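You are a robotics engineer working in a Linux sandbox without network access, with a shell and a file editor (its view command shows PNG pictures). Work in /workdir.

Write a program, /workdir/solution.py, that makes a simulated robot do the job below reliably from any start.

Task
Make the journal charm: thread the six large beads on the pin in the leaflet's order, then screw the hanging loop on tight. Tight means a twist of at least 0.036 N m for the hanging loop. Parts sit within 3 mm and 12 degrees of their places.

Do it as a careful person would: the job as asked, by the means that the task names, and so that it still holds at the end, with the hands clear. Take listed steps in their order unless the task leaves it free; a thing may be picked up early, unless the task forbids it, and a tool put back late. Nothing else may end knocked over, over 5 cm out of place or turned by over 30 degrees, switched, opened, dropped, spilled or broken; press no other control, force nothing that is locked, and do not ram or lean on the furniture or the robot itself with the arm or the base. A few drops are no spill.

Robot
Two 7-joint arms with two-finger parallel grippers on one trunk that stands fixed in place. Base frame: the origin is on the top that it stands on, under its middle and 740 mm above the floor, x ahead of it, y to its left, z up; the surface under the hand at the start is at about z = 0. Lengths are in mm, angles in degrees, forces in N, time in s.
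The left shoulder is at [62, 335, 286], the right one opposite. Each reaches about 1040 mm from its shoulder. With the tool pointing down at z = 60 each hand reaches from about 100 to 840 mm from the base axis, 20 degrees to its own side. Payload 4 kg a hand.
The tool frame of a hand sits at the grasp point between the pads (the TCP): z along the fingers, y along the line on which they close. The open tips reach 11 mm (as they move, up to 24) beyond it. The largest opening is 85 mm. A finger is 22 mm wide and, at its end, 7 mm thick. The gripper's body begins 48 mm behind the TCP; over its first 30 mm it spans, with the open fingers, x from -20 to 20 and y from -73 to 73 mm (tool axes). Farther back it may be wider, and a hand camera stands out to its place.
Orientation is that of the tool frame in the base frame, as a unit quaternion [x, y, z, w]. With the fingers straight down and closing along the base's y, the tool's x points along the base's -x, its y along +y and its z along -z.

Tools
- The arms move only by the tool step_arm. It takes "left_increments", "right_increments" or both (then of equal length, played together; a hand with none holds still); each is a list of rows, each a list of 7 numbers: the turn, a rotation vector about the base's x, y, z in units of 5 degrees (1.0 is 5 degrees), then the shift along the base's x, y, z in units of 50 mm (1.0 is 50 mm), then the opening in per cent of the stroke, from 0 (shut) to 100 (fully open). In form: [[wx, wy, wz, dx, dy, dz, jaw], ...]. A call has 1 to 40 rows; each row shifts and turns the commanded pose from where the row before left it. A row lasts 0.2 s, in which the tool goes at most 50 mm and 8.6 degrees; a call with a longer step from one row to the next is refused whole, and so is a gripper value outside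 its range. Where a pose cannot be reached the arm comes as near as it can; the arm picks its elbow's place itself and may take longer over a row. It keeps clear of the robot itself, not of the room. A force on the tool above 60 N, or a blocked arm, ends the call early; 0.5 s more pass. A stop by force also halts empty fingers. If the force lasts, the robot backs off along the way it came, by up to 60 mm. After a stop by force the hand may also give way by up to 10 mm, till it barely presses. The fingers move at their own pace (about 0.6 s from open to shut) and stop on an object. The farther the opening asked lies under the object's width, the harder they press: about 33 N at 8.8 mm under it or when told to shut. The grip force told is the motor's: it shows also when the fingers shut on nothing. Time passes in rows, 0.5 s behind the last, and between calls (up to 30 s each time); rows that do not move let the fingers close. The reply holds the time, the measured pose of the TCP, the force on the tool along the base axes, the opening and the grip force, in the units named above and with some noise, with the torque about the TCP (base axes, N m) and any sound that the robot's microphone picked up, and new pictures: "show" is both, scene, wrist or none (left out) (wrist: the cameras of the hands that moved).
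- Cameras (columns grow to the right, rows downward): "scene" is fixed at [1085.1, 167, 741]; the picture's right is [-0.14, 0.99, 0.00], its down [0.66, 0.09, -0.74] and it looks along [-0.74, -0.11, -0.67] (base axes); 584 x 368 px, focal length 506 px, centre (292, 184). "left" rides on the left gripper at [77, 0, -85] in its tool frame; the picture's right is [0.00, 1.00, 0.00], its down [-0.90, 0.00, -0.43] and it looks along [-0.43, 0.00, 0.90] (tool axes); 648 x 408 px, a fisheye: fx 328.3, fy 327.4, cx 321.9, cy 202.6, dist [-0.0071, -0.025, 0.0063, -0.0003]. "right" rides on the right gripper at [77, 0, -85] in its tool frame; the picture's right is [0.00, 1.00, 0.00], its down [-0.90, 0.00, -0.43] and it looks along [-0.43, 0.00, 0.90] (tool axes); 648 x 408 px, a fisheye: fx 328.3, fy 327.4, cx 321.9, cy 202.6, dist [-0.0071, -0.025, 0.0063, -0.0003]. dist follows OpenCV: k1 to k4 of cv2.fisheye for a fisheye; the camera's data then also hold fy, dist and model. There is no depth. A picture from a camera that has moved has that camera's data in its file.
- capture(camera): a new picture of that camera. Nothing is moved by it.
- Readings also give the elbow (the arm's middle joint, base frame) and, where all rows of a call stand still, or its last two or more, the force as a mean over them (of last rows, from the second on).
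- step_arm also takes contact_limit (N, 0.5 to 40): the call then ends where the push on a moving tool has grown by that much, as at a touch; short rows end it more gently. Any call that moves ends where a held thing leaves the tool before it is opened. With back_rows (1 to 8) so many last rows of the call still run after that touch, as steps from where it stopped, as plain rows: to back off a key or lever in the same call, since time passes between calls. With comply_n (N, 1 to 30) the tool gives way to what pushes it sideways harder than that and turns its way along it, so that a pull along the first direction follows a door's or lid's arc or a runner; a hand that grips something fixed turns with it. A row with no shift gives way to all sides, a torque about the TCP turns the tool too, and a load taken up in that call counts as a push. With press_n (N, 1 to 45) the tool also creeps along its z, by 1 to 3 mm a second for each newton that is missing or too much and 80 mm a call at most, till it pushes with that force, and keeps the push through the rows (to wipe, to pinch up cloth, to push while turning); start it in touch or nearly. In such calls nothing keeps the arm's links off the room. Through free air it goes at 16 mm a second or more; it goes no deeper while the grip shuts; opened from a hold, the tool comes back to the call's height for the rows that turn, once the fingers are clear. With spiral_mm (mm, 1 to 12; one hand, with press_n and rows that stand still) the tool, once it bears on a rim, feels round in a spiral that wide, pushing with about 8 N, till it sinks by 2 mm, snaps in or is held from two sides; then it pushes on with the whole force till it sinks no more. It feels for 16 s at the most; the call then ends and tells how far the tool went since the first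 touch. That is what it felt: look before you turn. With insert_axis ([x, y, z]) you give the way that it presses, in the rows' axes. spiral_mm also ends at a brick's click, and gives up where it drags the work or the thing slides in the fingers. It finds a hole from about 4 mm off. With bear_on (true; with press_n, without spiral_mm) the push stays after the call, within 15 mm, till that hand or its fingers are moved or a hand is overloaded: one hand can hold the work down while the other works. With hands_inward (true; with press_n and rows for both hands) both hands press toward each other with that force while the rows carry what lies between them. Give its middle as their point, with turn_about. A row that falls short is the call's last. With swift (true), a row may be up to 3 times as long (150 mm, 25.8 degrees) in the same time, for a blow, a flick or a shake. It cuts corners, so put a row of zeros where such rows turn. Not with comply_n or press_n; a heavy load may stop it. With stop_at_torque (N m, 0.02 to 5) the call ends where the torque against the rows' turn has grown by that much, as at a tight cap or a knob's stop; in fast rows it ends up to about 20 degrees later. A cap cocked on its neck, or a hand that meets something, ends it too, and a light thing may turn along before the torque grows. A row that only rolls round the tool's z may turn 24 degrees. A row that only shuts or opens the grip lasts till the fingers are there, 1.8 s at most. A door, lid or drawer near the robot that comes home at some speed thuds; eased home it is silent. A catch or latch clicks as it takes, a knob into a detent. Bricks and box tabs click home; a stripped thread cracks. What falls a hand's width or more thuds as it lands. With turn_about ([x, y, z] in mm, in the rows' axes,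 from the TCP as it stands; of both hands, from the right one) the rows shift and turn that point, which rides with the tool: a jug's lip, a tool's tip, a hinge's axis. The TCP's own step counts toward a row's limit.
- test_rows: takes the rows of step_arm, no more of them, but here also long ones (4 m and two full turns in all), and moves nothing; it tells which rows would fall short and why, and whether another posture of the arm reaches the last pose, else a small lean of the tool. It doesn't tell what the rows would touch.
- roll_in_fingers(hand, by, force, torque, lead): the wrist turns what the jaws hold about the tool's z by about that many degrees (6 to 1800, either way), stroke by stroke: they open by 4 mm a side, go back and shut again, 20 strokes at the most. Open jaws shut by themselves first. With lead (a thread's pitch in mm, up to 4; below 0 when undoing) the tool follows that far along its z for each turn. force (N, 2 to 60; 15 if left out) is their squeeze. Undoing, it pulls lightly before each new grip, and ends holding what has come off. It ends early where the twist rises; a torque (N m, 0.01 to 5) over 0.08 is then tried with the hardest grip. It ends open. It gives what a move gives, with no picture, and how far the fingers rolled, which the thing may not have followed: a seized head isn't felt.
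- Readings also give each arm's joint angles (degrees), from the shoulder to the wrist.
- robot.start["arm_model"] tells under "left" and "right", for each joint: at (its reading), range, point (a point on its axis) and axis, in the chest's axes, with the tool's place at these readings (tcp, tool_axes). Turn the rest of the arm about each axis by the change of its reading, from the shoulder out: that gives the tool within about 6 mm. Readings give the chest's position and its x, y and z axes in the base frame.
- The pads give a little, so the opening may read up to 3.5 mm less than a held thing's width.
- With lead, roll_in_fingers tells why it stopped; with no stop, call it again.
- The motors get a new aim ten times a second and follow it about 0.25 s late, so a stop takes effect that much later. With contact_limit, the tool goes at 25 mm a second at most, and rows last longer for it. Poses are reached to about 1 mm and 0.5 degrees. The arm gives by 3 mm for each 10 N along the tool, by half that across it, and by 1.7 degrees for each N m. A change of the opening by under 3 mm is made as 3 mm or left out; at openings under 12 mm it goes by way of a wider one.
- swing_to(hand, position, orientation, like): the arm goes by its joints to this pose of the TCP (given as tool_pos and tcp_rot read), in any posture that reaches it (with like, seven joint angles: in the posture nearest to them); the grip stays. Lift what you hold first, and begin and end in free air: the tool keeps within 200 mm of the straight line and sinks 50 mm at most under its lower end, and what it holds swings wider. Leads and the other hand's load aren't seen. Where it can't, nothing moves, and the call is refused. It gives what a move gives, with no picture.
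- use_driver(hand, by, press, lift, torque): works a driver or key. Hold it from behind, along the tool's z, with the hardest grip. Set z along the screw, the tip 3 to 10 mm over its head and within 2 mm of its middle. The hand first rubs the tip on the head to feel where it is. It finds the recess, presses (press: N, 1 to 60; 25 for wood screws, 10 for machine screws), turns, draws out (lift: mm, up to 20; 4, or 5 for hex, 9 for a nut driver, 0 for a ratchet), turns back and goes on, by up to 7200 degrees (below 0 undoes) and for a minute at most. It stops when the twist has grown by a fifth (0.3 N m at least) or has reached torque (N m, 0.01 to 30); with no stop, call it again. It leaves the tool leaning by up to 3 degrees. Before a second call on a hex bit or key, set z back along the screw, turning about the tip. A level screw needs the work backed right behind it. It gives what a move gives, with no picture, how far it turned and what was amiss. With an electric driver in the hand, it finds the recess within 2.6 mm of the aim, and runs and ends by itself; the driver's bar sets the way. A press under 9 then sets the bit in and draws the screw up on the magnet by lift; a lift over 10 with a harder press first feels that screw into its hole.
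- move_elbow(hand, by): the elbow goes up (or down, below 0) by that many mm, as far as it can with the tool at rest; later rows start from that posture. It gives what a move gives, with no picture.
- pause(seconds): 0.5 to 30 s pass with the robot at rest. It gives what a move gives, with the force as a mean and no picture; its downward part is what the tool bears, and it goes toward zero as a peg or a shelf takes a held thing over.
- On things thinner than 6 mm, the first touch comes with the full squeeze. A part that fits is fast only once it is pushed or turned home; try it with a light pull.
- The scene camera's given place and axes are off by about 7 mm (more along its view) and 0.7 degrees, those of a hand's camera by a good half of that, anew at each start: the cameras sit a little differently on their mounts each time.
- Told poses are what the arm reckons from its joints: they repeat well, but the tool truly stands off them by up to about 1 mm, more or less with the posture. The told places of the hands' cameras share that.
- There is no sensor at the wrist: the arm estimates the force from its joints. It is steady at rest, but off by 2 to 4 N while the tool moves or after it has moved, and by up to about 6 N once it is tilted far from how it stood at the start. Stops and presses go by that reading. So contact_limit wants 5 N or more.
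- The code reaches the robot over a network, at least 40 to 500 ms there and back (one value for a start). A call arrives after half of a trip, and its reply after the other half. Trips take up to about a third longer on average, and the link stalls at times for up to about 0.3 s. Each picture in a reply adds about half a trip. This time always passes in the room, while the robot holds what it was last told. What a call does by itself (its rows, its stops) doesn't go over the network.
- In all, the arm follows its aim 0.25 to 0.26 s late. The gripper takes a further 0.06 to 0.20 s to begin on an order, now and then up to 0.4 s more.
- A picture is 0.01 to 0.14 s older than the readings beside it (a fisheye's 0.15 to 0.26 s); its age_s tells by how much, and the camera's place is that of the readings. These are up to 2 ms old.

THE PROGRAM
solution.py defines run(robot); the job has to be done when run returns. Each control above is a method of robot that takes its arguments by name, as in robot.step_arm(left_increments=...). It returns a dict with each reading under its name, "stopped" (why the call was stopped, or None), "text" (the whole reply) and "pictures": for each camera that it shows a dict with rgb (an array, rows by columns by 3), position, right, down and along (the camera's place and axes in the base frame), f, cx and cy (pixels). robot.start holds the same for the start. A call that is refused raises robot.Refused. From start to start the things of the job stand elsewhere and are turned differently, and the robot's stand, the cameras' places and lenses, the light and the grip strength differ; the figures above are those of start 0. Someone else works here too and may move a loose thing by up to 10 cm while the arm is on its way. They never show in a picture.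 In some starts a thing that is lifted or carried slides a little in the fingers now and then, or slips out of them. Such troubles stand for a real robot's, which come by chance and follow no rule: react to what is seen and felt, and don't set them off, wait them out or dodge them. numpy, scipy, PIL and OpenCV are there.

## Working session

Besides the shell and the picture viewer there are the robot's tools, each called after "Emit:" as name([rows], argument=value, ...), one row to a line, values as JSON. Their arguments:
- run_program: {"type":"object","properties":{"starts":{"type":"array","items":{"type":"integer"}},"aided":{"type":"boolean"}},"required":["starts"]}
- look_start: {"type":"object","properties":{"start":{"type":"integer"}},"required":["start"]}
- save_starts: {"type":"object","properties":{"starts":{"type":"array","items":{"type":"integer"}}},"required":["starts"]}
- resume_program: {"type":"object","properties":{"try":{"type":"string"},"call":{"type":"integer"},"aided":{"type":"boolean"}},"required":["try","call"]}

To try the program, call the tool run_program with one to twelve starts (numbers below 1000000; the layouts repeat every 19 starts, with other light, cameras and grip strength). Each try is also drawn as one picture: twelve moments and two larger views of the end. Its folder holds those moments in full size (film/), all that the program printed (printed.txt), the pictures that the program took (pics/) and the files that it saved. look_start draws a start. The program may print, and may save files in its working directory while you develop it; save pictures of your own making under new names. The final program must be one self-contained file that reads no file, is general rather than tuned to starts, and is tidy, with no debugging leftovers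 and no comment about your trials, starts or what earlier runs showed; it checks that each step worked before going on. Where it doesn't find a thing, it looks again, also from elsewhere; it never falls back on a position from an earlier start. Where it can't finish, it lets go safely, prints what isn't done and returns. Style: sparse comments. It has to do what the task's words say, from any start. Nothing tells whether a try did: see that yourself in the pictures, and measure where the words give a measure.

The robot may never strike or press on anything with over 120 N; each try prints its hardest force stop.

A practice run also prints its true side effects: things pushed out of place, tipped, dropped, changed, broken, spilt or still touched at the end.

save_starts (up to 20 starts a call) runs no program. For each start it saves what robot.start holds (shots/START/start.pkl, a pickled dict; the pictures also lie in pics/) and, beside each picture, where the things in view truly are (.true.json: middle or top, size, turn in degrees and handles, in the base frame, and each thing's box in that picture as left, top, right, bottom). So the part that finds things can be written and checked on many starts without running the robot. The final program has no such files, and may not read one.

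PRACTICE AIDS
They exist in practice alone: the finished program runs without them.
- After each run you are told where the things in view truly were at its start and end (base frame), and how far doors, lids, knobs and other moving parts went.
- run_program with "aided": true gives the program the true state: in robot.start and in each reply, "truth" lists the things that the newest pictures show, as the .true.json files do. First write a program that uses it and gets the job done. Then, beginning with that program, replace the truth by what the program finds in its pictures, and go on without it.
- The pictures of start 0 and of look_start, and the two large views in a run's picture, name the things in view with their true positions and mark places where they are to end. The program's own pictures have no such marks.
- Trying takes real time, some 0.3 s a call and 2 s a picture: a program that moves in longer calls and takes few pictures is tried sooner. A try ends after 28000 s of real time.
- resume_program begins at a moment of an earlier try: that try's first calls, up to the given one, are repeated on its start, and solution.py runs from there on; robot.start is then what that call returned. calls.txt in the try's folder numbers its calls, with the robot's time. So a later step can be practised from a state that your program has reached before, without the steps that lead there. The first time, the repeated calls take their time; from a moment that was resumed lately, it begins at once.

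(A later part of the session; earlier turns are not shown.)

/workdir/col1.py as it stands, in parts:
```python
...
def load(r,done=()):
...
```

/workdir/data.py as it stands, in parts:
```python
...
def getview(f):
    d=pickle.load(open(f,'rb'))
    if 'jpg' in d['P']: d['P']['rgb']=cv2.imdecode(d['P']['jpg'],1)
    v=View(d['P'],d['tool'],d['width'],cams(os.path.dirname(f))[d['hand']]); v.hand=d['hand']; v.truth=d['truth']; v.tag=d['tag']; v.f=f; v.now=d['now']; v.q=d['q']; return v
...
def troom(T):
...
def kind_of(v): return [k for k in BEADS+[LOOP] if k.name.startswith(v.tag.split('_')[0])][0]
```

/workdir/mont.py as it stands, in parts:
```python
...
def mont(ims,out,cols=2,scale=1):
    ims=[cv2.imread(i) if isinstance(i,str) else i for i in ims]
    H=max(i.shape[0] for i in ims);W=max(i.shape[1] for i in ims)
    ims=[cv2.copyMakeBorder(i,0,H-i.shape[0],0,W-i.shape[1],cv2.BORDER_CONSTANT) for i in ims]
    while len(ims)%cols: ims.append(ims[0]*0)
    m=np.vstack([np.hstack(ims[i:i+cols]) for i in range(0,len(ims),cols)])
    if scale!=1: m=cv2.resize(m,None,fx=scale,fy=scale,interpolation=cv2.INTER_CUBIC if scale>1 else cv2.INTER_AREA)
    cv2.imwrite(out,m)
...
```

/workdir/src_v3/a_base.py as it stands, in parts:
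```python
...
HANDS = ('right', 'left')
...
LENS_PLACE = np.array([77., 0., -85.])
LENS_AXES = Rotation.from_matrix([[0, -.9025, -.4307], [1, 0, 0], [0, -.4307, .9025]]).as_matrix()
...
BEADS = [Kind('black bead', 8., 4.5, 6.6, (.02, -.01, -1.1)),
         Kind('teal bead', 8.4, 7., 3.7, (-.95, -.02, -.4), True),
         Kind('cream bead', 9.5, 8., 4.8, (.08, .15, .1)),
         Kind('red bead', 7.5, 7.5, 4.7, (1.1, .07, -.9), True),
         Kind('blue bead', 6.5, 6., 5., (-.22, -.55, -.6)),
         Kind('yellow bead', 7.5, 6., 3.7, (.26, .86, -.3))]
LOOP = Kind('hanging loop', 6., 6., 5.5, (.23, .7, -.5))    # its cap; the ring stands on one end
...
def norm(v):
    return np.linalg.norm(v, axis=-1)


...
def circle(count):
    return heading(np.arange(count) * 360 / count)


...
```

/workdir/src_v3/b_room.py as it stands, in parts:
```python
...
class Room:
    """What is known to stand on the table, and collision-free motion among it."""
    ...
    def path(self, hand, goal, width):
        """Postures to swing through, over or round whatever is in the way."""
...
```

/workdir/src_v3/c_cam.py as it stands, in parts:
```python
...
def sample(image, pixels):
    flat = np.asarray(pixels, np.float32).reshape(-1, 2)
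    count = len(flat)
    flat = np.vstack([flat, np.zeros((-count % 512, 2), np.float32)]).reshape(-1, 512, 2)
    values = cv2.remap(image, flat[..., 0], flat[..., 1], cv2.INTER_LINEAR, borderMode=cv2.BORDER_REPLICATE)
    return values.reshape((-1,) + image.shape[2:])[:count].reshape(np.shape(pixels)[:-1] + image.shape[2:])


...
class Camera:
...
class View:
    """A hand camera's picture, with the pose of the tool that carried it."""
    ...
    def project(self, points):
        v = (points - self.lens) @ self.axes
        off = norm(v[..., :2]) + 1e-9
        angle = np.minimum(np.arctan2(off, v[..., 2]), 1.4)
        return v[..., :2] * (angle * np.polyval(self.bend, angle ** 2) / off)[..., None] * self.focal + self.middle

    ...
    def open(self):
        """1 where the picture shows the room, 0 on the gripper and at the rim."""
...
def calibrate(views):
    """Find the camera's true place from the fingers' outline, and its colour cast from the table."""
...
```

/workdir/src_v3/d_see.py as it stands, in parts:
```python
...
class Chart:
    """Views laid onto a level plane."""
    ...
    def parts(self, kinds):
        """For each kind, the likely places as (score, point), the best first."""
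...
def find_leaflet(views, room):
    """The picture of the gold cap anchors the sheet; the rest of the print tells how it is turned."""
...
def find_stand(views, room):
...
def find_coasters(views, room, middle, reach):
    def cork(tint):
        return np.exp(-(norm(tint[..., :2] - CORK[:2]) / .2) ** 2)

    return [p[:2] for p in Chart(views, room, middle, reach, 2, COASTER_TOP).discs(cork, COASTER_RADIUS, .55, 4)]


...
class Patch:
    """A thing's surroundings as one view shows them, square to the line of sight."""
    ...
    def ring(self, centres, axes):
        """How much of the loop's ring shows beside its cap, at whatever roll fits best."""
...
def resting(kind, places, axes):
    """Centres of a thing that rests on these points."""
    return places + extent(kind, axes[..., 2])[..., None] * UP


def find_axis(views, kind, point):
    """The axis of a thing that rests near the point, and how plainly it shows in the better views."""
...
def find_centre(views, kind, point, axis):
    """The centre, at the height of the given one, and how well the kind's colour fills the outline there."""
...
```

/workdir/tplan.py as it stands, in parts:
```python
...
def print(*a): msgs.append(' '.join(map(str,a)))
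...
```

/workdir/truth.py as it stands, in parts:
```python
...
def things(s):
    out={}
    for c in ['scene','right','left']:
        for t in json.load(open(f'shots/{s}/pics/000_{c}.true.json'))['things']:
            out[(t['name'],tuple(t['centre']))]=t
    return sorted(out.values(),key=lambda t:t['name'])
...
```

```bash
cd /workdir/runs/029_start200 && ls pics | grep png | sed -n 1,110p | tr '\n' ' '; cat /workdir/mont.py; cat pics/$(ls pics | grep json | sed -n 60p)
```

```text
000_left.png 000_right.png 000_scene.png 008_right.png 011_right.png 013_right.png 017_left.png 021_left.png 023_left.png 028_left.png 031_left.png 033_left.png 036_left.png 038_left.png 042_left.png 046_left.png 050_left.png 056_left.png 057_left.png 058_left.png 066_left.png 069_left.png 073_left.png 076_left.png 082_left.png 083_left.png 085_left.png 092_left.png 096_left.png 099_left.png 1003_left.png 1006_left.png 1012_left.png 1013_left.png 1014_left.png 1019_left.png 1023_left.png 1025_left.png 102_left.png 1033_left.png 1037_left.png 1039_left.png 1041_left.png 1043_left.png 1045_left.png 1047_left.png 1049_left.png 1052_left.png 1057_left.png 1060_left.png 1065_left.png 1066_left.png 1067_left.png 1072_left.png 1075_left.png 1077_left.png 1078_left.png 1080_left.png 1083_left.png 1085_left.png 1087_left.png 108_left.png 1090_left.png 1093_left.png 1098_right.png 109_left.png 1103_right.png 1108_right.png 1111_right.png 1116_right.png 1117_right.png 1118_right.png 111_left.png 1123_right.png 1126_right.png 1128_right.png 1129_right.png 1132_right.png 1134_right.png 1136_right.png 1138_right.png 1140_right.png 1142_right.png 1144_right.png 1146_right.png 1150_left.png 1152_left.png 1156_left.png 1158_left.png 1161_left.png 1163_left.png 1168_right.png 1170_right.png 1175_left.png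 1176_left.png 1178_left.png 1180_left.png 1182_left.png 1184_left.png 1186_left.png 1188_left.png 118_left.png 1190_left.png 1192_left.png 1196_right.png 1202_left.png 1205_left.png 1208_left.png 1211_left.png 1216_right.png import sys,cv2,numpy as np
def mont(ims,out,cols=2,scale=1):
    ims=[cv2.imread(i) if isinstance(i,str) else i for i in ims]
    H=max(i.shape[0] for i in ims);W=max(i.shape[1] for i in ims)
    ims=[cv2.copyMakeBorder(i,0,H-i.shape[0],0,W-i.shape[1],cv2.BORDER_CONSTANT) for i in ims]
    while len(ims)%cols: ims.append(ims[0]*0)
    m=np.vstack([np.hstack(ims[i:i+cols]) for i in range(0,len(ims),cols)])
    if scale!=1: m=cv2.resize(m,None,fx=scale,fy=scale,interpolation=cv2.INTER_CUBIC if scale>1 else cv2.INTER_AREA)
    cv2.imwrite(out,m)
if __name__=='__main__':
    mont(sys.argv[4:],sys.argv[1],int(sys.argv[2]),float(sys.argv[3]))
{"position": [462.9, 145.7, 369.0], "right": [0.9659, 0.259, -0.0002], "down": [0.2339, -0.8721, 0.4298], "along": [0.111, -0.4151, -0.903], "f": 328.3, "cx": 321.9, "cy": 202.6, "fy": 327.4, "dist": [-0.0071, -0.025, 0.0063, -0.0003], "model": "fisheye", "age_s": 0.178}
```

```bash
cd /workdir && cat dev.py; cat drop.py; cat data.py
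```

```text
import pickle, builtins, time as _time, traceback, inspect as _inspect
np.set_printoptions(precision=2,suppress=True,linewidth=170)
TRUTH={}; LOG=open('log.txt','w'); DEV=dict(n=0,t=0,job=None)
def dbg(*a): builtins.print('%6.1f'%DEV['t'],*a,file=LOG,flush=True)
def print(*a): dbg('##',*a); builtins.print(*a)
def tr(kind):
    t=TRUTH.get(('large ' if kind is not LOOP else '')+kind.name)
    if not t: return None
    tl=np.radians(t['tilt']); ax=np.cos(tl)*UP+np.sin(tl)*heading(t['yaw']-90)
    return np.array(t['centre'])-5.5*ax*(kind is LOOP),ax
def tpin():
    return np.array(TRUTH['charm pin']['centre'][:2]) if 'charm pin' in TRUTH else np.full(2,np.nan)
_note=Arms.note
def note(s,r):
    DEV['t']=r.get('time',DEV['t'])
    for t in r.get('truth') or []:
        TRUTH[t['name']+(str(round(t['centre'][0]/150))+str(round(t['centre'][1]/150)) if 'cork' in t['name'] else '')]=t
    if r.get('stopped'): dbg('  STOP',r['stopped'][:140])
    txt=r.get('text') or ''
    for l in txt.splitlines():
        if 'sound' in l.lower() or 'heard' in l.lower(): dbg('  SOUND',l[:200])
    return _note(s,r)
Arms.note=note
_look=Arms.look
def look(s,hand,to=None,opening=None):
    v=_look(s,hand,to,opening)
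    st=[f.function for f in _inspect.stack()[1:10] if f.function not in('view','attempt','<listcomp>','<genexpr>','retry','wrapped','look_for','views_around')]
    tag=DEV.get('kind','')+'_'+st[0]
    P=dict(s.state['pictures'][hand]); P['jpg']=cv2.imencode('.png',np.asarray(P.pop('rgb'),np.uint8),[cv2.IMWRITE_PNG_COMPRESSION,1])[1]
    pickle.dump(dict(P=P,tool=v.tool,width=v.width,hand=hand,truth=dict(TRUTH),now=s.state.get('truth'),tag=tag,q=s.room.joints[hand]),open('v%03d_%s.pkl'%(DEV['n'],tag),'wb'))
    dbg('  look',DEV['n'],tag,hand,v.tool); DEV['n']+=1
    return v
Arms.look=look
def wrap(owner,name,after=None,before=None):
    f=getattr(owner,name) if not isinstance(owner,dict) else owner[name]
    def wrapped(*a,**k):
        if before: before(*a,**k)
        r=f(*a,**k)
        if after:
            try: after(r,*a,**k)
            except Exception: dbg(traceback.format_exc())
        return r
    if isinstance(owner,dict): owner[name]=wrapped
    else: setattr(owner,name,wrapped)
def err(th):
    t=tr(th.kind)
    return '' if t is None else 'ERR %s ang %.0f true axis %s'%(th.centre-t[0],angle_between(th.axis,t[1]),t[1])
def a_survey(r,j,n):
    pickle.dump({h:(c.shift,c.white) for h,c in j.arms.cameras.items()},open('cam.pk','wb'))
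    dbg('survey',j.room.leaflet,j.room.pin,j.room.coasters,'clutter',j.room.clutter)
    for k,t in j.room.things.items(): dbg('   ',k.name,t.centre,err(t))
wrap(Job,'survey',a_survey)
wrap(Job,'locate_pin',lambda r,j:dbg('pin',j.room.pin,'ERR',j.room.pin-tpin()))
wrap(Job,'mount',before=lambda j,k:(DEV.update(kind=k.name.split()[0]),dbg('=== mount',k.name)))
wrap(Job,'inspect',lambda r,j,*a:dbg('inspect',r.centre,r.axis,r.floor,err(r)))
wrap(Job,'measure_from_above',lambda r,j,*a:dbg('above',r.centre,r.floor,err(r)))
wrap(Room,'grips',lambda g,*a,**k:all(f.function!='resting_place' for f in _inspect.stack()[:6]) and dbg('grip cost %.1f'%g.cost,g.hand,g.held,g.axis,None if g.axis is None else 'pitch %.0f tilt %.0f'%(upright_pitch(UP@g.axes),upright_pitch(g.axis)),g.width,g.flipped))
def inhand(j):
    th,g=j.load; t=tr(th.kind); p,R=j.arms.pose(j.hand)
    return 'held %s axis %s'%(g.held,g.axis)+('' if t is None else ' TRUE %s %s'%((t[0]-p)@R,t[1]@R))+' w %.1f f %.0f'%(j.arms.width(j.hand),j.arms.state[j.hand+'_grip_force'])
wrap(Job,'pick',lambda r,j,*a:dbg('picked w %.1f sq %.0f'%(j.arms.width(j.hand),j.arms.squeeze(j.hand)),j.load[1].held))
wrap(Job,'take_aim',lambda r,j:dbg('aim',r,'ERR',r-tpin(),inhand(j)))
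wrap(Job,'insert',lambda r,j,*a:dbg('insert',r,j.arms.pose(j.hand)[0]))
wrap(Job,'on_pin',lambda r,j,k:dbg('on_pin',r,tr(k)))
wrap(Job,'put_down',lambda r,j:dbg('put down',j.arms.pose(j.hand)[0]))
wrap(globals(),'find_axis',lambda r,*a:dbg('  axis',r,len(a[0])))
wrap(globals(),'find_centre',lambda r,*a:dbg('  centre',r[0],'%.2f %.2f'%r[1:]))
wrap(globals(),'refine_pin',lambda r,*a:dbg('  find_pin',r[0],'%.2f'%r[1]))
wrap(Arms,'call',lambda r,s,c,**k:c=='roll_in_fingers' and dbg('roll',r['fingers rolled'],s.pose(k['hand'])[0],r[k['hand']+'_force'],r[k['hand']+'_torque']))
_run=run
def run(robot):
    t0=_time.process_time()
    try: _run(robot)
    except Exception:
        dbg(traceback.format_exc()); raise
    print('robot time %.0f cpu %.0f'%(DEV['t'],_time.process_time()-t0))


DROPS={}
def slip(j):
    a,h=j.arms,j.hand; o=a.opening[h]
    a.shift(h,opening=o+9,rest=2); a.shift(h,opening=o,rest=6)
    c=a.call('capture',camera='scene')
    dbg('!!!! SLIP',j.load[0].kind.name,'from',a.pose(h)[0],'now',tr(j.load[0].kind))
_rng=[None]
def want(j,phase):
    if _rng[0] is None: _rng[0]=np.random.default_rng(int(abs(j.arms.robot.start['right_tool_pos'][0]*10+j.room.pin[0]*100)))
    k=j.load[0].kind
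    if k not in DROPS: DROPS[k]=_rng[0].choice(PHASES)
    if DROPS[k]==phase:
        DROPS[k]=None; return True
PHASES=['lift','lift','side','above','none','none','in']
wrap(Job,'pick',lambda r,j,*a:want(j,'lift') and slip(j))
_side=Job.side_steps
def _ta(j):
    if want(j,'side'):
        above=j.arms.aim[j.hand][0]
        to=[t for t in _side(j) if t is not None]
        if to: j.arms.shift(j.hand,to[0]); slip(j); j.arms.shift(j.hand,above)
    if want(j,'above'): slip(j)
wrap(Job,'take_aim',before=_ta)
def _in(r,j,pin):
    if r is not None and want(j,'in'): slip(j); j.check_hold()
_ins=Job.insert
def insert(j,pin,probes):
    r=_ins(j,pin,probes); _in(r,j,pin); return r
Job.insert=insert
import pickle,glob,os,time,sys
def load_src(parts='a_base b_room c_cam d_see'.split(),g=None):
    src=''.join(open(f'/workdir/src/{p}.py').read() for p in parts if os.path.exists(f'/workdir/src/{p}.py'))
    exec(compile(src,'SRC','exec'),g); open('/tmp/SRC.py','w').write(src)
load_src(g=globals())
from mont import mont
np.set_printoptions(precision=2,suppress=True,linewidth=190)
RUNS=['runs/010_start0']+[f'runs/011_start{s}' for s in range(1,10)]+[f'runs/012_start{s}' for s in range(10,19)]
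def cams(run):
    f=run+'/cam.pk'
    return {h:Camera(h,*c) for h,c in pickle.load(open(f,'rb')).items()} if os.path.exists(f) else {h:Camera(h) for h in HANDS}
def getview(f):
    d=pickle.load(open(f,'rb'))
    if 'jpg' in d['P']: d['P']['rgb']=cv2.imdecode(d['P']['jpg'],1)
    v=View(d['P'],d['tool'],d['width'],cams(os.path.dirname(f))[d['hand']]); v.hand=d['hand']; v.truth=d['truth']; v.tag=d['tag']; v.f=f; v.now=d['now']; v.q=d['q']; return v
def views(run,pat=''): return [getview(f) for f in sorted(glob.glob(f'{run}/v*{pat}*.pkl'))]
def bgr(v): return np.ascontiguousarray(v.rgb[:,:,::-1]).astype(np.uint8)
def tthing(v,k):
    t=v.truth.get(('large ' if k is not LOOP else '')+k.name); return t
def troom(T):
    r=Room(); r.joints={h:np.array([0,-20,0,80,0,110,90.]) for h in HANDS}
    for t in T.values():
        c=np.array(t['centre']); n=t['name']
        if n=='leaflet':
            f=t['yaw']-90; r.leaflet=Leaflet(np.r_[c[:2],0]+96.5*heading(f),f)
        elif n=='charm pin': r.pin=c[:2]
        elif 'cork' in n: r.coasters.append(c[:2])
        elif 'small' in n: r.clutter.append(c)
        else:
            for k in BEADS+[LOOP]:
                if k.name in n and c[2]<30:
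                    tl=np.radians(t['tilt']); ax=np.cos(tl)*UP+np.sin(tl)*heading(t['yaw']-90); r.things[k]=Thing(k,c-5.5*ax*(k is LOOP),ax,6. if t['foot_top_z'][0]>3 else 0.)
    return r
def overlay(v,th,size=44,z=3.2,extra=None):
    p=Patch(v,th.kind,th.centre); span=np.arange(-size,size+1/z,1/z)*.4
    im=sample(v.rgb/v.camera.white.astype('f4'),v.project(th.centre+vec(span,span[:,None])@p.plane))
    im=np.ascontiguousarray((255*np.clip(im/255,0,1)**.7)[...,::-1]).astype(np.uint8)
    def put(X,c):
        for q in np.atleast_2d((p.pixel(X)-p.HALF+size)*z): cv2.circle(im,(int(round(q[0])),int(round(q[1]))),1,c,-1)
    for t,col in((extra,(0,255,0)),(th,(0,0,255))):
        if t is None: continue
        k=t.kind; reach=extent(k,t.axis@(p.RAYS@p.plane).T); sides=(np.arange(32)[:,None]+np.arange(-5,6))%32
        r=(reach[sides]/np.cos(np.arange(-5,6)*np.pi/16)).min(-1); put(t.centre+(r[:,None]*p.RAYS)@p.plane,col)
        put(t.centre+k.half*np.sign(-t.axis@p.sight)*t.axis,col)
        if k is LOOP: put(t.centre+RING_OFFSET*t.axis,col)
    return im
def kind_of(v): return [k for k in BEADS+[LOOP] if k.name.startswith(v.tag.split('_')[0])][0]
```

```bash
cd /workdir/runs/029_start200/pics && ls | grep png | sort -n | sed -n 25,100p | tr '\n' ' '; cd /workdir; python - <<'E'
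import json,glob,numpy as np,cv2,os,re
from mont import mont
d='/workdir/runs/029_start200/pics/'
fs=sorted(glob.glob(d+'*.png'),key=lambda f:int(os.path.basename(f).split('_')[0]))
def proj(c,X):
    A=np.column_stack([c['right'],c['down'],c['along']]); v=(np.array(X)-c['position'])@A
    off=np.hypot(v[0],v[1]); a=np.arctan2(off,v[2]); k=c['dist']; r=a*(1+k[0]*a**2+k[1]*a**4+k[2]*a**6+k[3]*a**8)
    return np.array([v[0]*r/off*c['f']+c['cx'],v[1]*r/off*c['fy']+c['cy']]),np.linalg.norm(v)
ims=[]
for f in fs:
    n=int(os.path.basename(f).split('_')[0])
    if not 130<=n<=226: continue
    c=json.load(open(f[:-3]+'json'))
    if 'dist' not in c: continue
    p,far=proj(c,[500,45,110])
    if far>260 or not(0<p[0]<648 and 0<p[1]<408): continue
    im=cv2.imread(f); h=int(328*45/far)
    cr=cv2.getRectSubPix(im,(2*h,2*h),tuple(map(float,p))); cr=cv2.resize(cr,(300,300),interpolation=cv2.INTER_CUBIC)
    for z in (41,107,125):
        q=(proj(c,[500,45,z])[0]-p)*150/h+150; cv2.circle(cr,tuple(int(x) for x in q),2,(0,255,0),-1)
    cv2.putText(cr,os.path.basename(f),(4,14),0,.5,(0,0,255),1); ims.append(cr)
mont(ims,'/workdir/tmp_a.png',5)
E
```

```text
082_left.png 083_left.png 085_left.png 092_left.png 096_left.png 099_left.png 102_left.png 108_left.png 109_left.png 111_left.png 118_left.png 121_left.png 124_left.png 128_left.png 133_left.png 134_left.png 136_left.png 143_left.png 147_left.png 150_left.png 154_left.png 159_left.png 160_left.png 161_left.png 168_left.png 173_left.png 175_left.png 182_right.png 184_right.png 187_right.png 190_right.png 193_right.png 200_right.png 201_right.png 202_right.png 229_right.png 230_right.png 231_right.png 257_right.png 258_right.png 260_right.png 287_right.png 289_right.png 292_right.png 295_right.png 297_right.png 300_right.png 303_right.png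 309_right.png 310_right.png 311_right.png 337_right.png 338_right.png 339_right.png 366_right.png 367_right.png 368_right.png 395_right.png 398_right.png 404_right.png 406_right.png 408_right.png 410_right.png 413_right.png 423_right.png 424_right.png 425_right.png 450_right.png 451_right.png 452_right.png 476_right.png 477_right.png 479_right.png 509_right.png 512_right.png 515_right.png 
```

View /workdir/tmp_a.png

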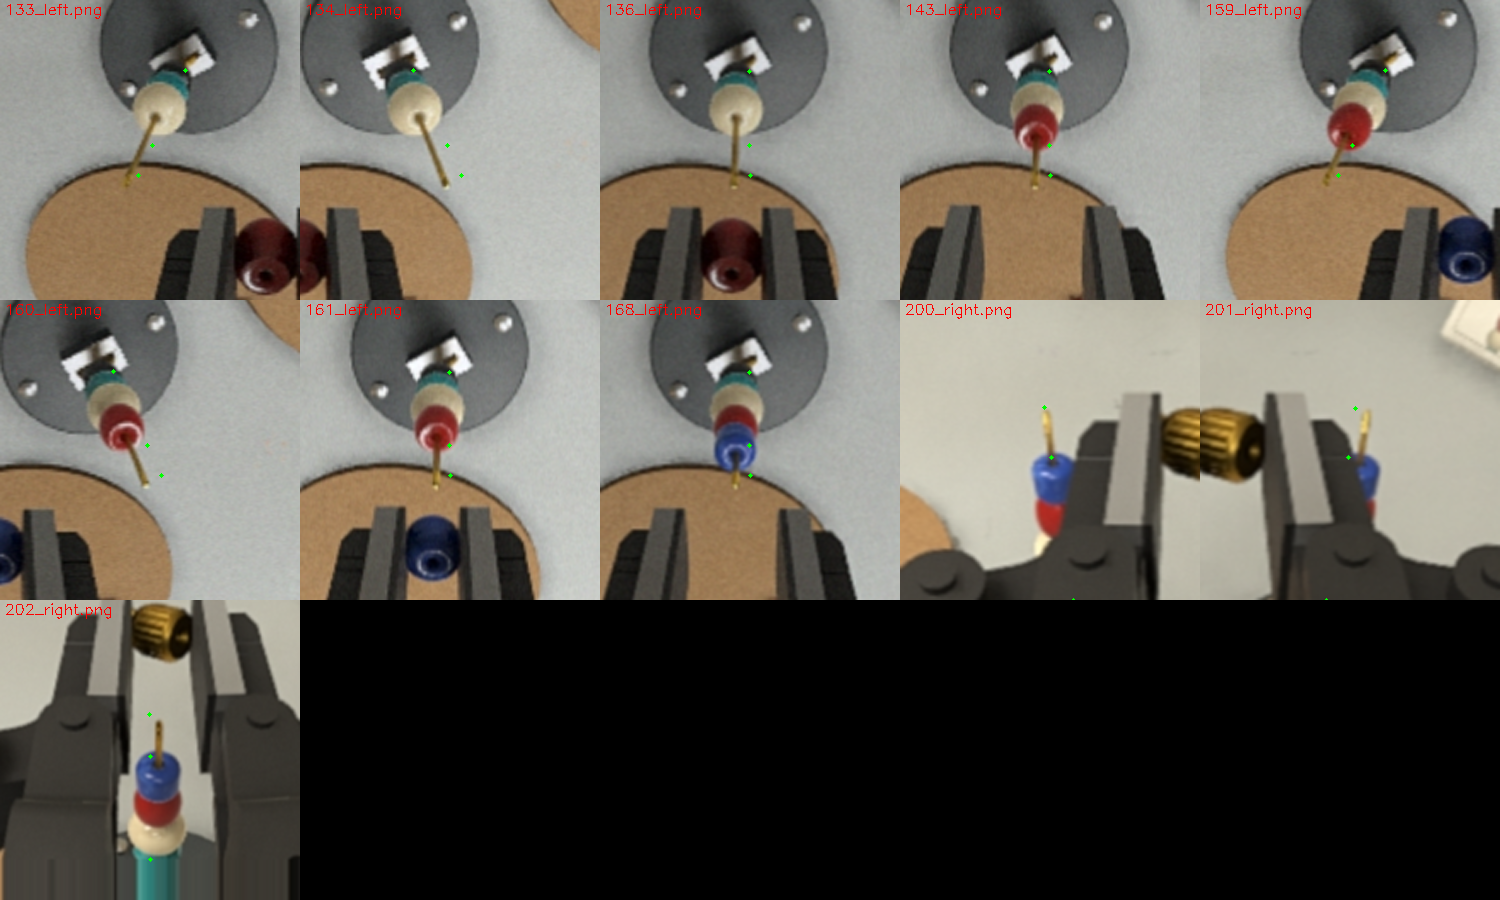

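```bash
cd /workdir; cat > crops.py <<'E'
import json,glob,numpy as np,cv2,os,sys
from mont import mont
def proj(c,X):
    A=np.column_stack([c['right'],c['down'],c['along']]); v=(np.array(X)-c['position'])@A
    off=np.hypot(v[0],v[1]); a=np.arctan2(off,v[2]); k=c['dist']; r=a*(1+k[0]*a**2+k[1]*a**4+k[2]*a**6+k[3]*a**8)
    return np.array([v[0]*r/off*c['f']+c['cx'],v[1]*r/off*c['fy']+c['cy']]),np.linalg.norm(v)
def crops(run,a,b,X,size=25,maxfar=400,cols=5,px=300,gamma=.7):
    fs=sorted(glob.glob(run+'/pics/*.png'),key=lambda f:int(os.path.basename(f).split('_')[0])); ims=[]
    for f in fs:
        n=int(os.path.basename(f).split('_')[0])
        if not a<=n<=b: continue
        c=json.load(open(f[:-3]+'json'))
        if 'dist' not in c: continue
        p,far=proj(c,X)
        if far>maxfar or not(0<p[0]<648 and 0<p[1]<408): continue
        im=cv2.imread(f); h=int(328*size/far)
        cr=cv2.getRectSubPix(im,(2*h,2*h),tuple(map(float,p))); cr=cv2.resize(cr,(px,px),interpolation=cv2.INTER_CUBIC)
        cr=(255*(cr/255)**gamma).astype(np.uint8)
        cv2.putText(cr,os.path.basename(f)[:-4]+' %.0f'%far,(4,14),0,.5,(0,0,255),1); ims.append(cr)
    mont(ims,'/workdir/tmp_a.png',cols)
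if __name__=='__main__':
    A=sys.argv; crops(A[1],int(A[2]),int(A[3]),eval(A[4]),*map(eval,A[5:]))
E
python crops.py runs/029_start200 170 195 "[361,-75,6]" 25
```

```text
Traceback (most recent call last):
  File "/workdir/crops.py", line 22, in <module>
    A=sys.argv; crops(A[1],int(A[2]),int(A[3]),eval(A[4]),*map(eval,A[5:]))
                ~~~~~^^^^^^^^^^^^^^^^^^^^^^^^^^^^^^^^^^^^^^^^^^^^^^^^^^^^^^
  File "/workdir/crops.py", line 20, in crops
    mont(ims,'/workdir/tmp_a.png',cols)
    ~~~~^^^^^^^^^^^^^^^^^^^^^^^^^^^^^^^
  File "/workdir/mont.py", line 4, in mont
    H=max(i.shape[0] for i in ims);W=max(i.shape[1] for i in ims)
ValueError: max() iterable argument is empty
```

View /workdir/tmp_a.png

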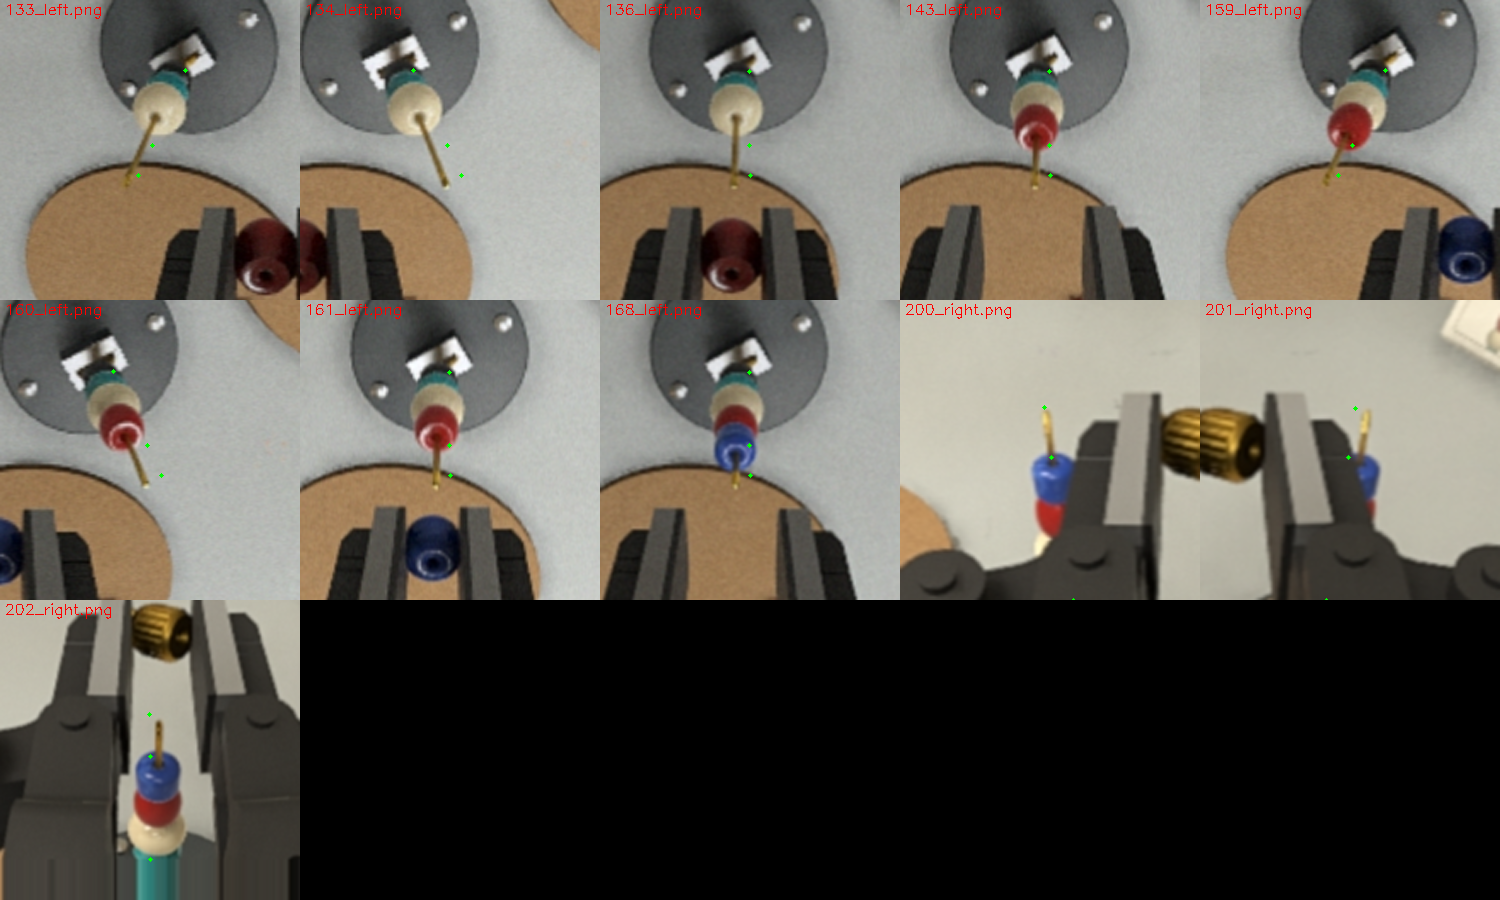

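```bash
cd /workdir/runs/029_start200/pics; for n in 173_left 175_left 182_right 184_right 187_right 190_right 193_right; do python -c "
import json;c=json.load(open('$n.json'));print('$n',c['position'],c['along'])"; done; python /workdir/mont.py /workdir/tmp_a.png 2 1 173_left.png 175_left.png 182_right.png 184_right.png 187_right.png 190_right.png
```

```text
173_left [709.6, -97.0, 225.6] [-0.154, 0.1517, -0.9764]
175_left [596.4, -116.5, 128.5] [0.8171, 0.1149, -0.565]
182_right [708.0, -182.1, 155.8] [0.024, 0.6498, -0.7596]
184_right [744.6, -122.3, 171.4] [-0.3646, 0.2301, -0.9023]
187_right [656.6, 1.9, 129.6] [0.3859, -0.7288, -0.5657]
190_right [775.0, -57.9, 155.3] [-0.357, -0.2438, -0.9017]
193_right [775.2, -58.1, 110.2] [-0.3568, -0.2438, -0.9018]
```

View /workdir/tmp_a.png

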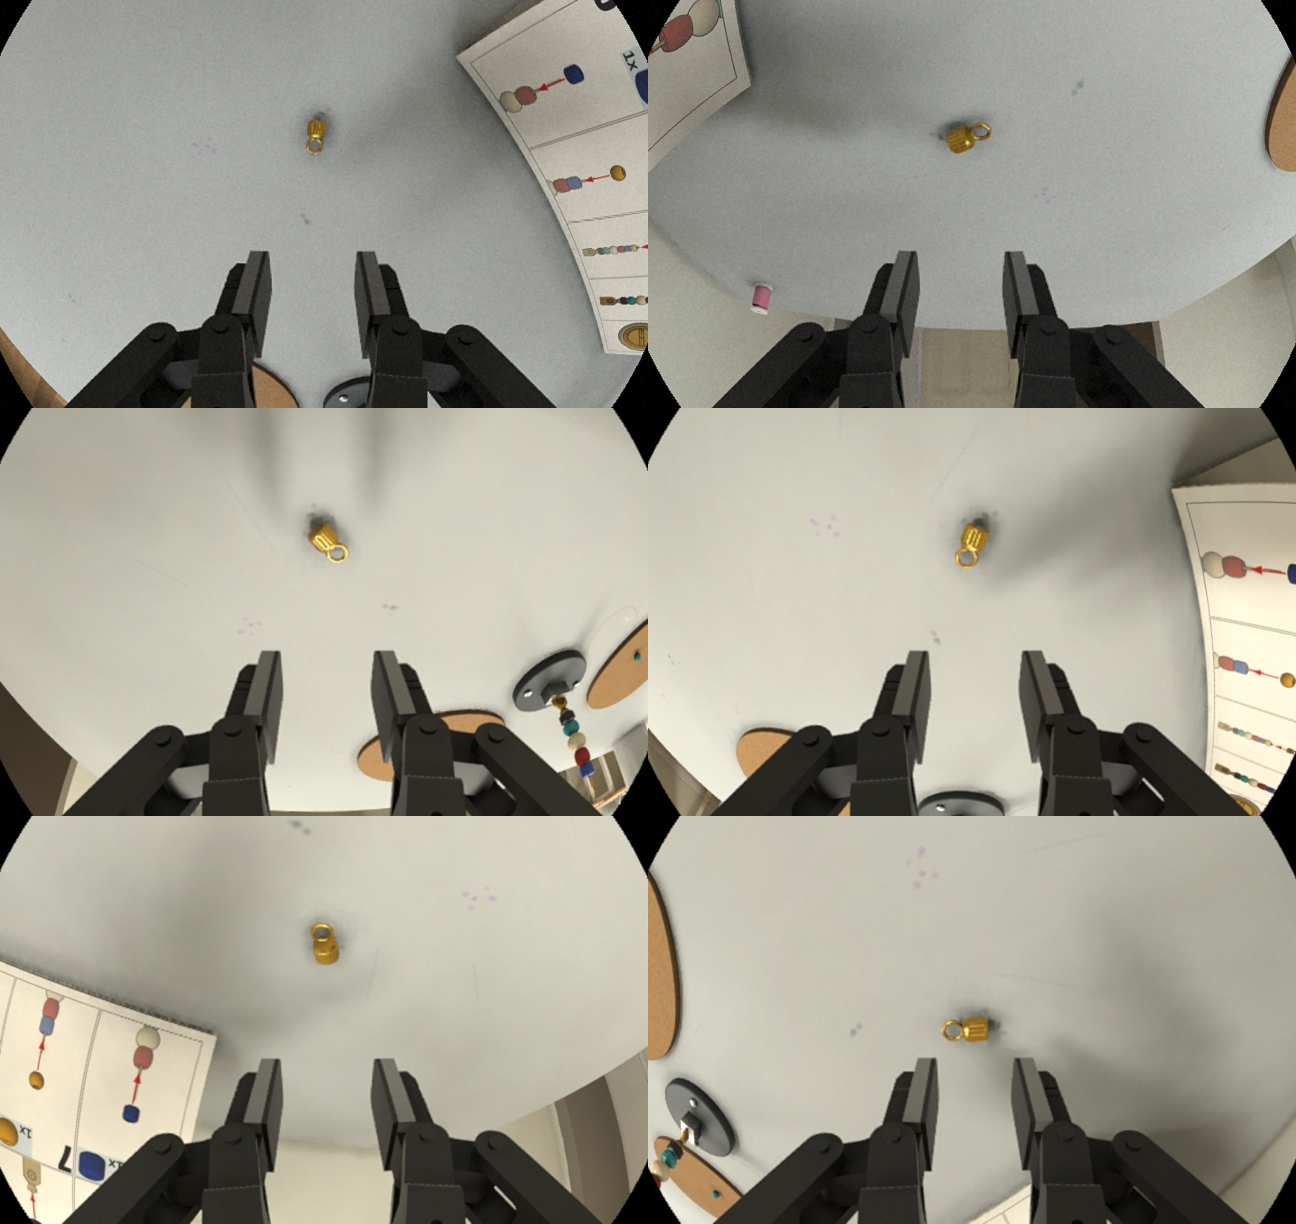

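```bash
cd /workdir; cat > rp.py <<'E'
exec(open('/workdir/data.py').read())
import json
def pview(f,cam,width):
    P=json.load(open(f[:-3]+'json')); P['rgb']=cv2.imread(f)[...,::-1]
    A=Rotation.from_matrix(np.column_stack([P[k] for k in ('right','down','along')])).as_matrix()
    v=View(P,np.array(P['position'])-A@LENS_AXES.T@LENS_PLACE,width,cam); v.f=f; return v
def replay_survey(run):
    fs=sorted(glob.glob(run+'/pics/*.png'),key=lambda f:int(os.path.basename(f).split('_')[0]))[3:9]
    C={h:Camera(h) for h in HANDS}; V=[pview(f,C['left' if 'left' in f else 'right'],85.1) for f in fs]
    calibrate(V[:3]); calibrate(V[3:]); room=Room(); room.leaflet=find_leaflet(V,room); room.pin=find_stand(V,room)
    room.coasters=find_coasters(V,room,(400,0),480)
    return C,V,room
E
cat > t_h.py <<'E'
exec(open('rp.py').read())
C,V,room=replay_survey('runs/029_start200')
print([c.white for c in C.values()])
F=Chart(V,room,(400,0),440,2,9).parts(BEADS+[LOOP])
for k,c in F.items(): print(k.name,[(round(float(s),2),p[:2]) for s,p in c])
Y=BEADS[5]
W=[pview('runs/029_start200/pics/%s.png'%n,C[n.split('_')[1]],34) for n in '173_left 175_left 182_right 184_right 187_right'.split()]
for vs in (W[:1],W):
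  for k in (Y,LOOP):
    g=np.array([712,-100,0.]); ax,pl=find_axis(vs,k,g); print(len(vs),k.name,ax,'%.2f'%pl,find_centre(vs,k,resting(k,g,ax),ax))
E
python t_h.py; ls -d runs/* | wc -l; ls runs/*/v*yellow_find*.pkl | wc -l;  ls runs/*/v*hanging_find*.pkl | wc -l; ls runs | sed 's/_.*//' | uniq -c | tr '\n' ' '; nproc
```

```text
[array([1.04, 1.02, 0.94], dtype=float32), array([1.  , 1.01, 0.99], dtype=float32)]
black bead [(0.55, array([470., 138.]))]
teal bead [(0.57, array([516., 156.])), (0.22, array([368.,  20.]))]
cream bead [(0.67, array([564.,  32.])), (0.15, array([ 18., 420.]))]
red bead [(0.57, array([556., -12.])), (0.24, array([558., 194.]))]
blue bead [(0.57, array([ 520., -116.]))]
yellow bead [(0.53, array([360., -74.])), (0.53, array([708., -96.]))]
hanging loop [(0.7, array([708., -96.])), (0.54, array([360., -74.]))]
1 yellow bead [0.68 0.45 0.58] 0.31 (array([ 712.3 , -100.6 ,    7.24]), np.float32(0.68755364), np.float64(2.8082567342154268))
1 hanging loop [-0.6  0.8  0. ] 1.03 (array([ 712.6, -101.2,    6. ]), np.float32(0.65196264), np.float64(3.436443953489024))
5 yellow bead [ 0.83  0.56 -0.  ] 0.00 (array([ 711.7 , -101.35,    7.5 ]), np.float32(0.60230774), np.float64(2.4404333624951717))
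5 hanging loop [-0.6  0.8  0. ] 0.97 (array([ 711.77, -101.28,    6.  ]), np.float32(0.59155625), np.float64(2.962206300739439))
109
66
119
      1 002       1 003       1 004       1 005       1 006       1 007       1 008       2 009       1 010       9 011       9 012       1 013       9 014       9 015       1 016       6 017       1 018       4 019       1 020       1 021       2 022      12 023      12 027      10 028      12 029 2
```

```bash
cd /workdir; cat > t_i.py <<'E'
exec(open('data.py').read())
Y=BEADS[5]
part=int(sys.argv[1]); out=[]
fs=sorted(glob.glob('runs/*/v*yellow_find*.pkl')+glob.glob('runs/*/v*hanging_find*.pkl'))
for f in fs[part::2]:
    try: v=getview(f)
    except Exception as e: print('skip',f,e); continue
    k=kind_of(v); T=troom(v.truth)
    if k not in T.things: continue
    t=T.things[k]
    if norm(t.centre-v.lens)>320 or not any(n['name'].endswith(k.name) for n in v.now or []): continue
    if sample(v.open,v.project(t.centre[None]))[0]<.9: continue
    c=Chart([v],T,t.centre,40,220/190,9).parts([Y,LOOP]); row=[f,k.name,round(abs(t.axis[2]),2),t.floor]
    for kk in (Y,LOOP):
        cs=[(s,p) for s,p in c[kk] if norm(p[:2]-t.centre[:2])<12]
        s,p=cs[0] if cs else (0,t.centre)
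        g=np.r_[p[:2],t.floor]; ax,pl=find_axis([v],kk,g); ce,fi,fit=find_centre([v],kk,resting(kk,g,ax),ax)
        row+=[float(s),float(pl),float(fi),float(fit),float(Patch(v,kk,ce).ring(ce,ax))]
    out.append(row)
pickle.dump(out,open(f'/tmp/yl{part}.pk','wb'))
E
export OMP_NUM_THREADS=1 OPENBLAS_NUM_THREADS=1; (python t_i.py 0 & python t_i.py 1; wait); python - <<'E'
import pickle,numpy as np
np.set_printoptions(precision=2,suppress=True,linewidth=190)
R=pickle.load(open('/tmp/yl0.pk','rb'))+pickle.load(open('/tmp/yl1.pk','rb'))
for n in ('yellow bead','hanging loop'):
    A=np.array([r[4:] for r in R if r[1]==n]); A=np.c_[A,A[:,8]-A[:,3]]
    print(n,len(A),'Y: score plain filled fit ring | L: score plain filled fit ring | dfit')
    print(np.percentile(A,[0,5,50,95,100],axis=0))
    rows=sorted([r for r in R if r[1]==n],key=lambda r:(r[12]-r[7])*(1 if n[0]=='h' else -1))
    for r in rows[:6]: print(r[:4],np.array(r[4:]))
E
```

```text
yellow bead 66 Y: score plain filled fit ring | L: score plain filled fit ring | dfit
[[ 0.82  0.62  0.67  3.1   0.    0.6  -0.29  0.18  1.89 -0.31 -1.42]
 [ 0.82  0.7   0.69  3.15  0.    0.63 -0.04  0.2   2.01 -0.03 -1.4 ]
 [ 0.85  0.77  0.83  3.62  0.    0.86  0.    0.35  2.33  0.   -1.24]
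 [ 0.89  0.8   0.85  3.74  0.    0.9   0.34  0.57  2.65  0.2  -1.  ]
 [ 0.89  0.82  0.86  3.85  0.    0.91  0.65  0.59  2.68  0.59 -0.89]]
['runs/015_start32/v045_yellow_find.pkl', 'yellow bead', np.float64(1.0), 0.0] [0.84 0.74 0.82 3.47 0.   0.89 0.11 0.57 2.58 0.01]
['runs/023_start110/v045_yellow_find.pkl', 'yellow bead', np.float64(1.0), 0.0] [0.85 0.77 0.84 3.55 0.   0.86 0.   0.53 2.61 0.  ]
['runs/015_start30/v045_yellow_find.pkl', 'yellow bead', np.float64(1.0), 0.0] [0.85 0.79 0.82 3.63 0.   0.88 0.   0.58 2.66 0.  ]
['runs/014_start27/v049_yellow_find.pkl', 'yellow bead', np.float64(1.0), 6.0] [0.86 0.74 0.69 3.1  0.   0.63 0.59 0.23 2.1  0.57]
['runs/027_start119/v063_yellow_find.pkl', 'yellow bead', np.float64(1.0), 0.0] [0.82 0.78 0.84 3.65 0.   0.85 0.   0.58 2.64 0.  ]
['runs/015_start29/v045_yellow_find.pkl', 'yellow bead', np.float64(1.0), 0.0] [0.83 0.71 0.81 3.49 0.   0.88 0.   0.43 2.48 0.  ]
hanging loop 107 Y: score plain filled fit ring | L: score plain filled fit ring | dfit
[[ 0.31  0.    0.35  2.11 -0.64  0.39  0.    0.38  2.54  0.    0.12]
 [ 0.45  0.    0.5   2.28 -0.62  0.55  0.74  0.51  2.79  0.75  0.38]
 [ 0.63  0.26  0.64  2.63 -0.46  0.83  0.99  0.68  3.31  0.9   0.65]
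 [ 0.69  0.41  0.72  2.85  0.55  0.9   1.19  0.75  3.57  1.16  0.84]
 [ 0.71  0.56  0.77  2.9   0.9   0.91  1.2   0.76  3.72  1.19  0.93]]
['runs/014_start20/v052_hanging_find.pkl', 'hanging loop', np.float64(1.0), 0.0] [ 0.49  0.51  0.5   2.42 -0.25  0.72  0.    0.57  2.54  0.  ]
['runs/018_start57/v053_hanging_find.pkl', 'hanging loop', np.float64(1.0), 0.0] [ 0.52  0.44  0.46  2.4  -0.46  0.83  0.    0.7   2.64  0.  ]
['runs/028_start131/v066_hanging_find.pkl', 'hanging loop', np.float64(1.0), 0.0] [ 0.47  0.56  0.51  2.54 -0.46  0.73  0.    0.71  2.78  0.  ]
['runs/023_start115/v052_hanging_find.pkl', 'hanging loop', np.float64(1.0), 0.0] [ 0.5   0.    0.63  2.39 -0.63  0.74  0.    0.6   2.65  0.  ]
['runs/015_start29/v054_hanging_find.pkl', 'hanging loop', np.float64(0.0), 0.0] [ 0.7   0.22  0.65  2.6  -0.39  0.86  0.69  0.65  2.94  0.69]
['runs/027_start118/v052_hanging_find.pkl', 'hanging loop', np.float64(0.0), 6.0] [ 0.47  0.28  0.51  2.44 -0.47  0.59  0.76  0.45  2.81  0.78]
```

```bash
cd /workdir; python crops.py runs/029_start200 225 720 "[500,45,110]" 35 230 8 200; cat runs/029_start200/calls.txt | sed -n '395p;510p;620p;720p'
```

```text
395 735.5 s step_arm
510 942.2 s swing_to
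620 1158.3 s step_arm
720 1365.4 s swing_to
```

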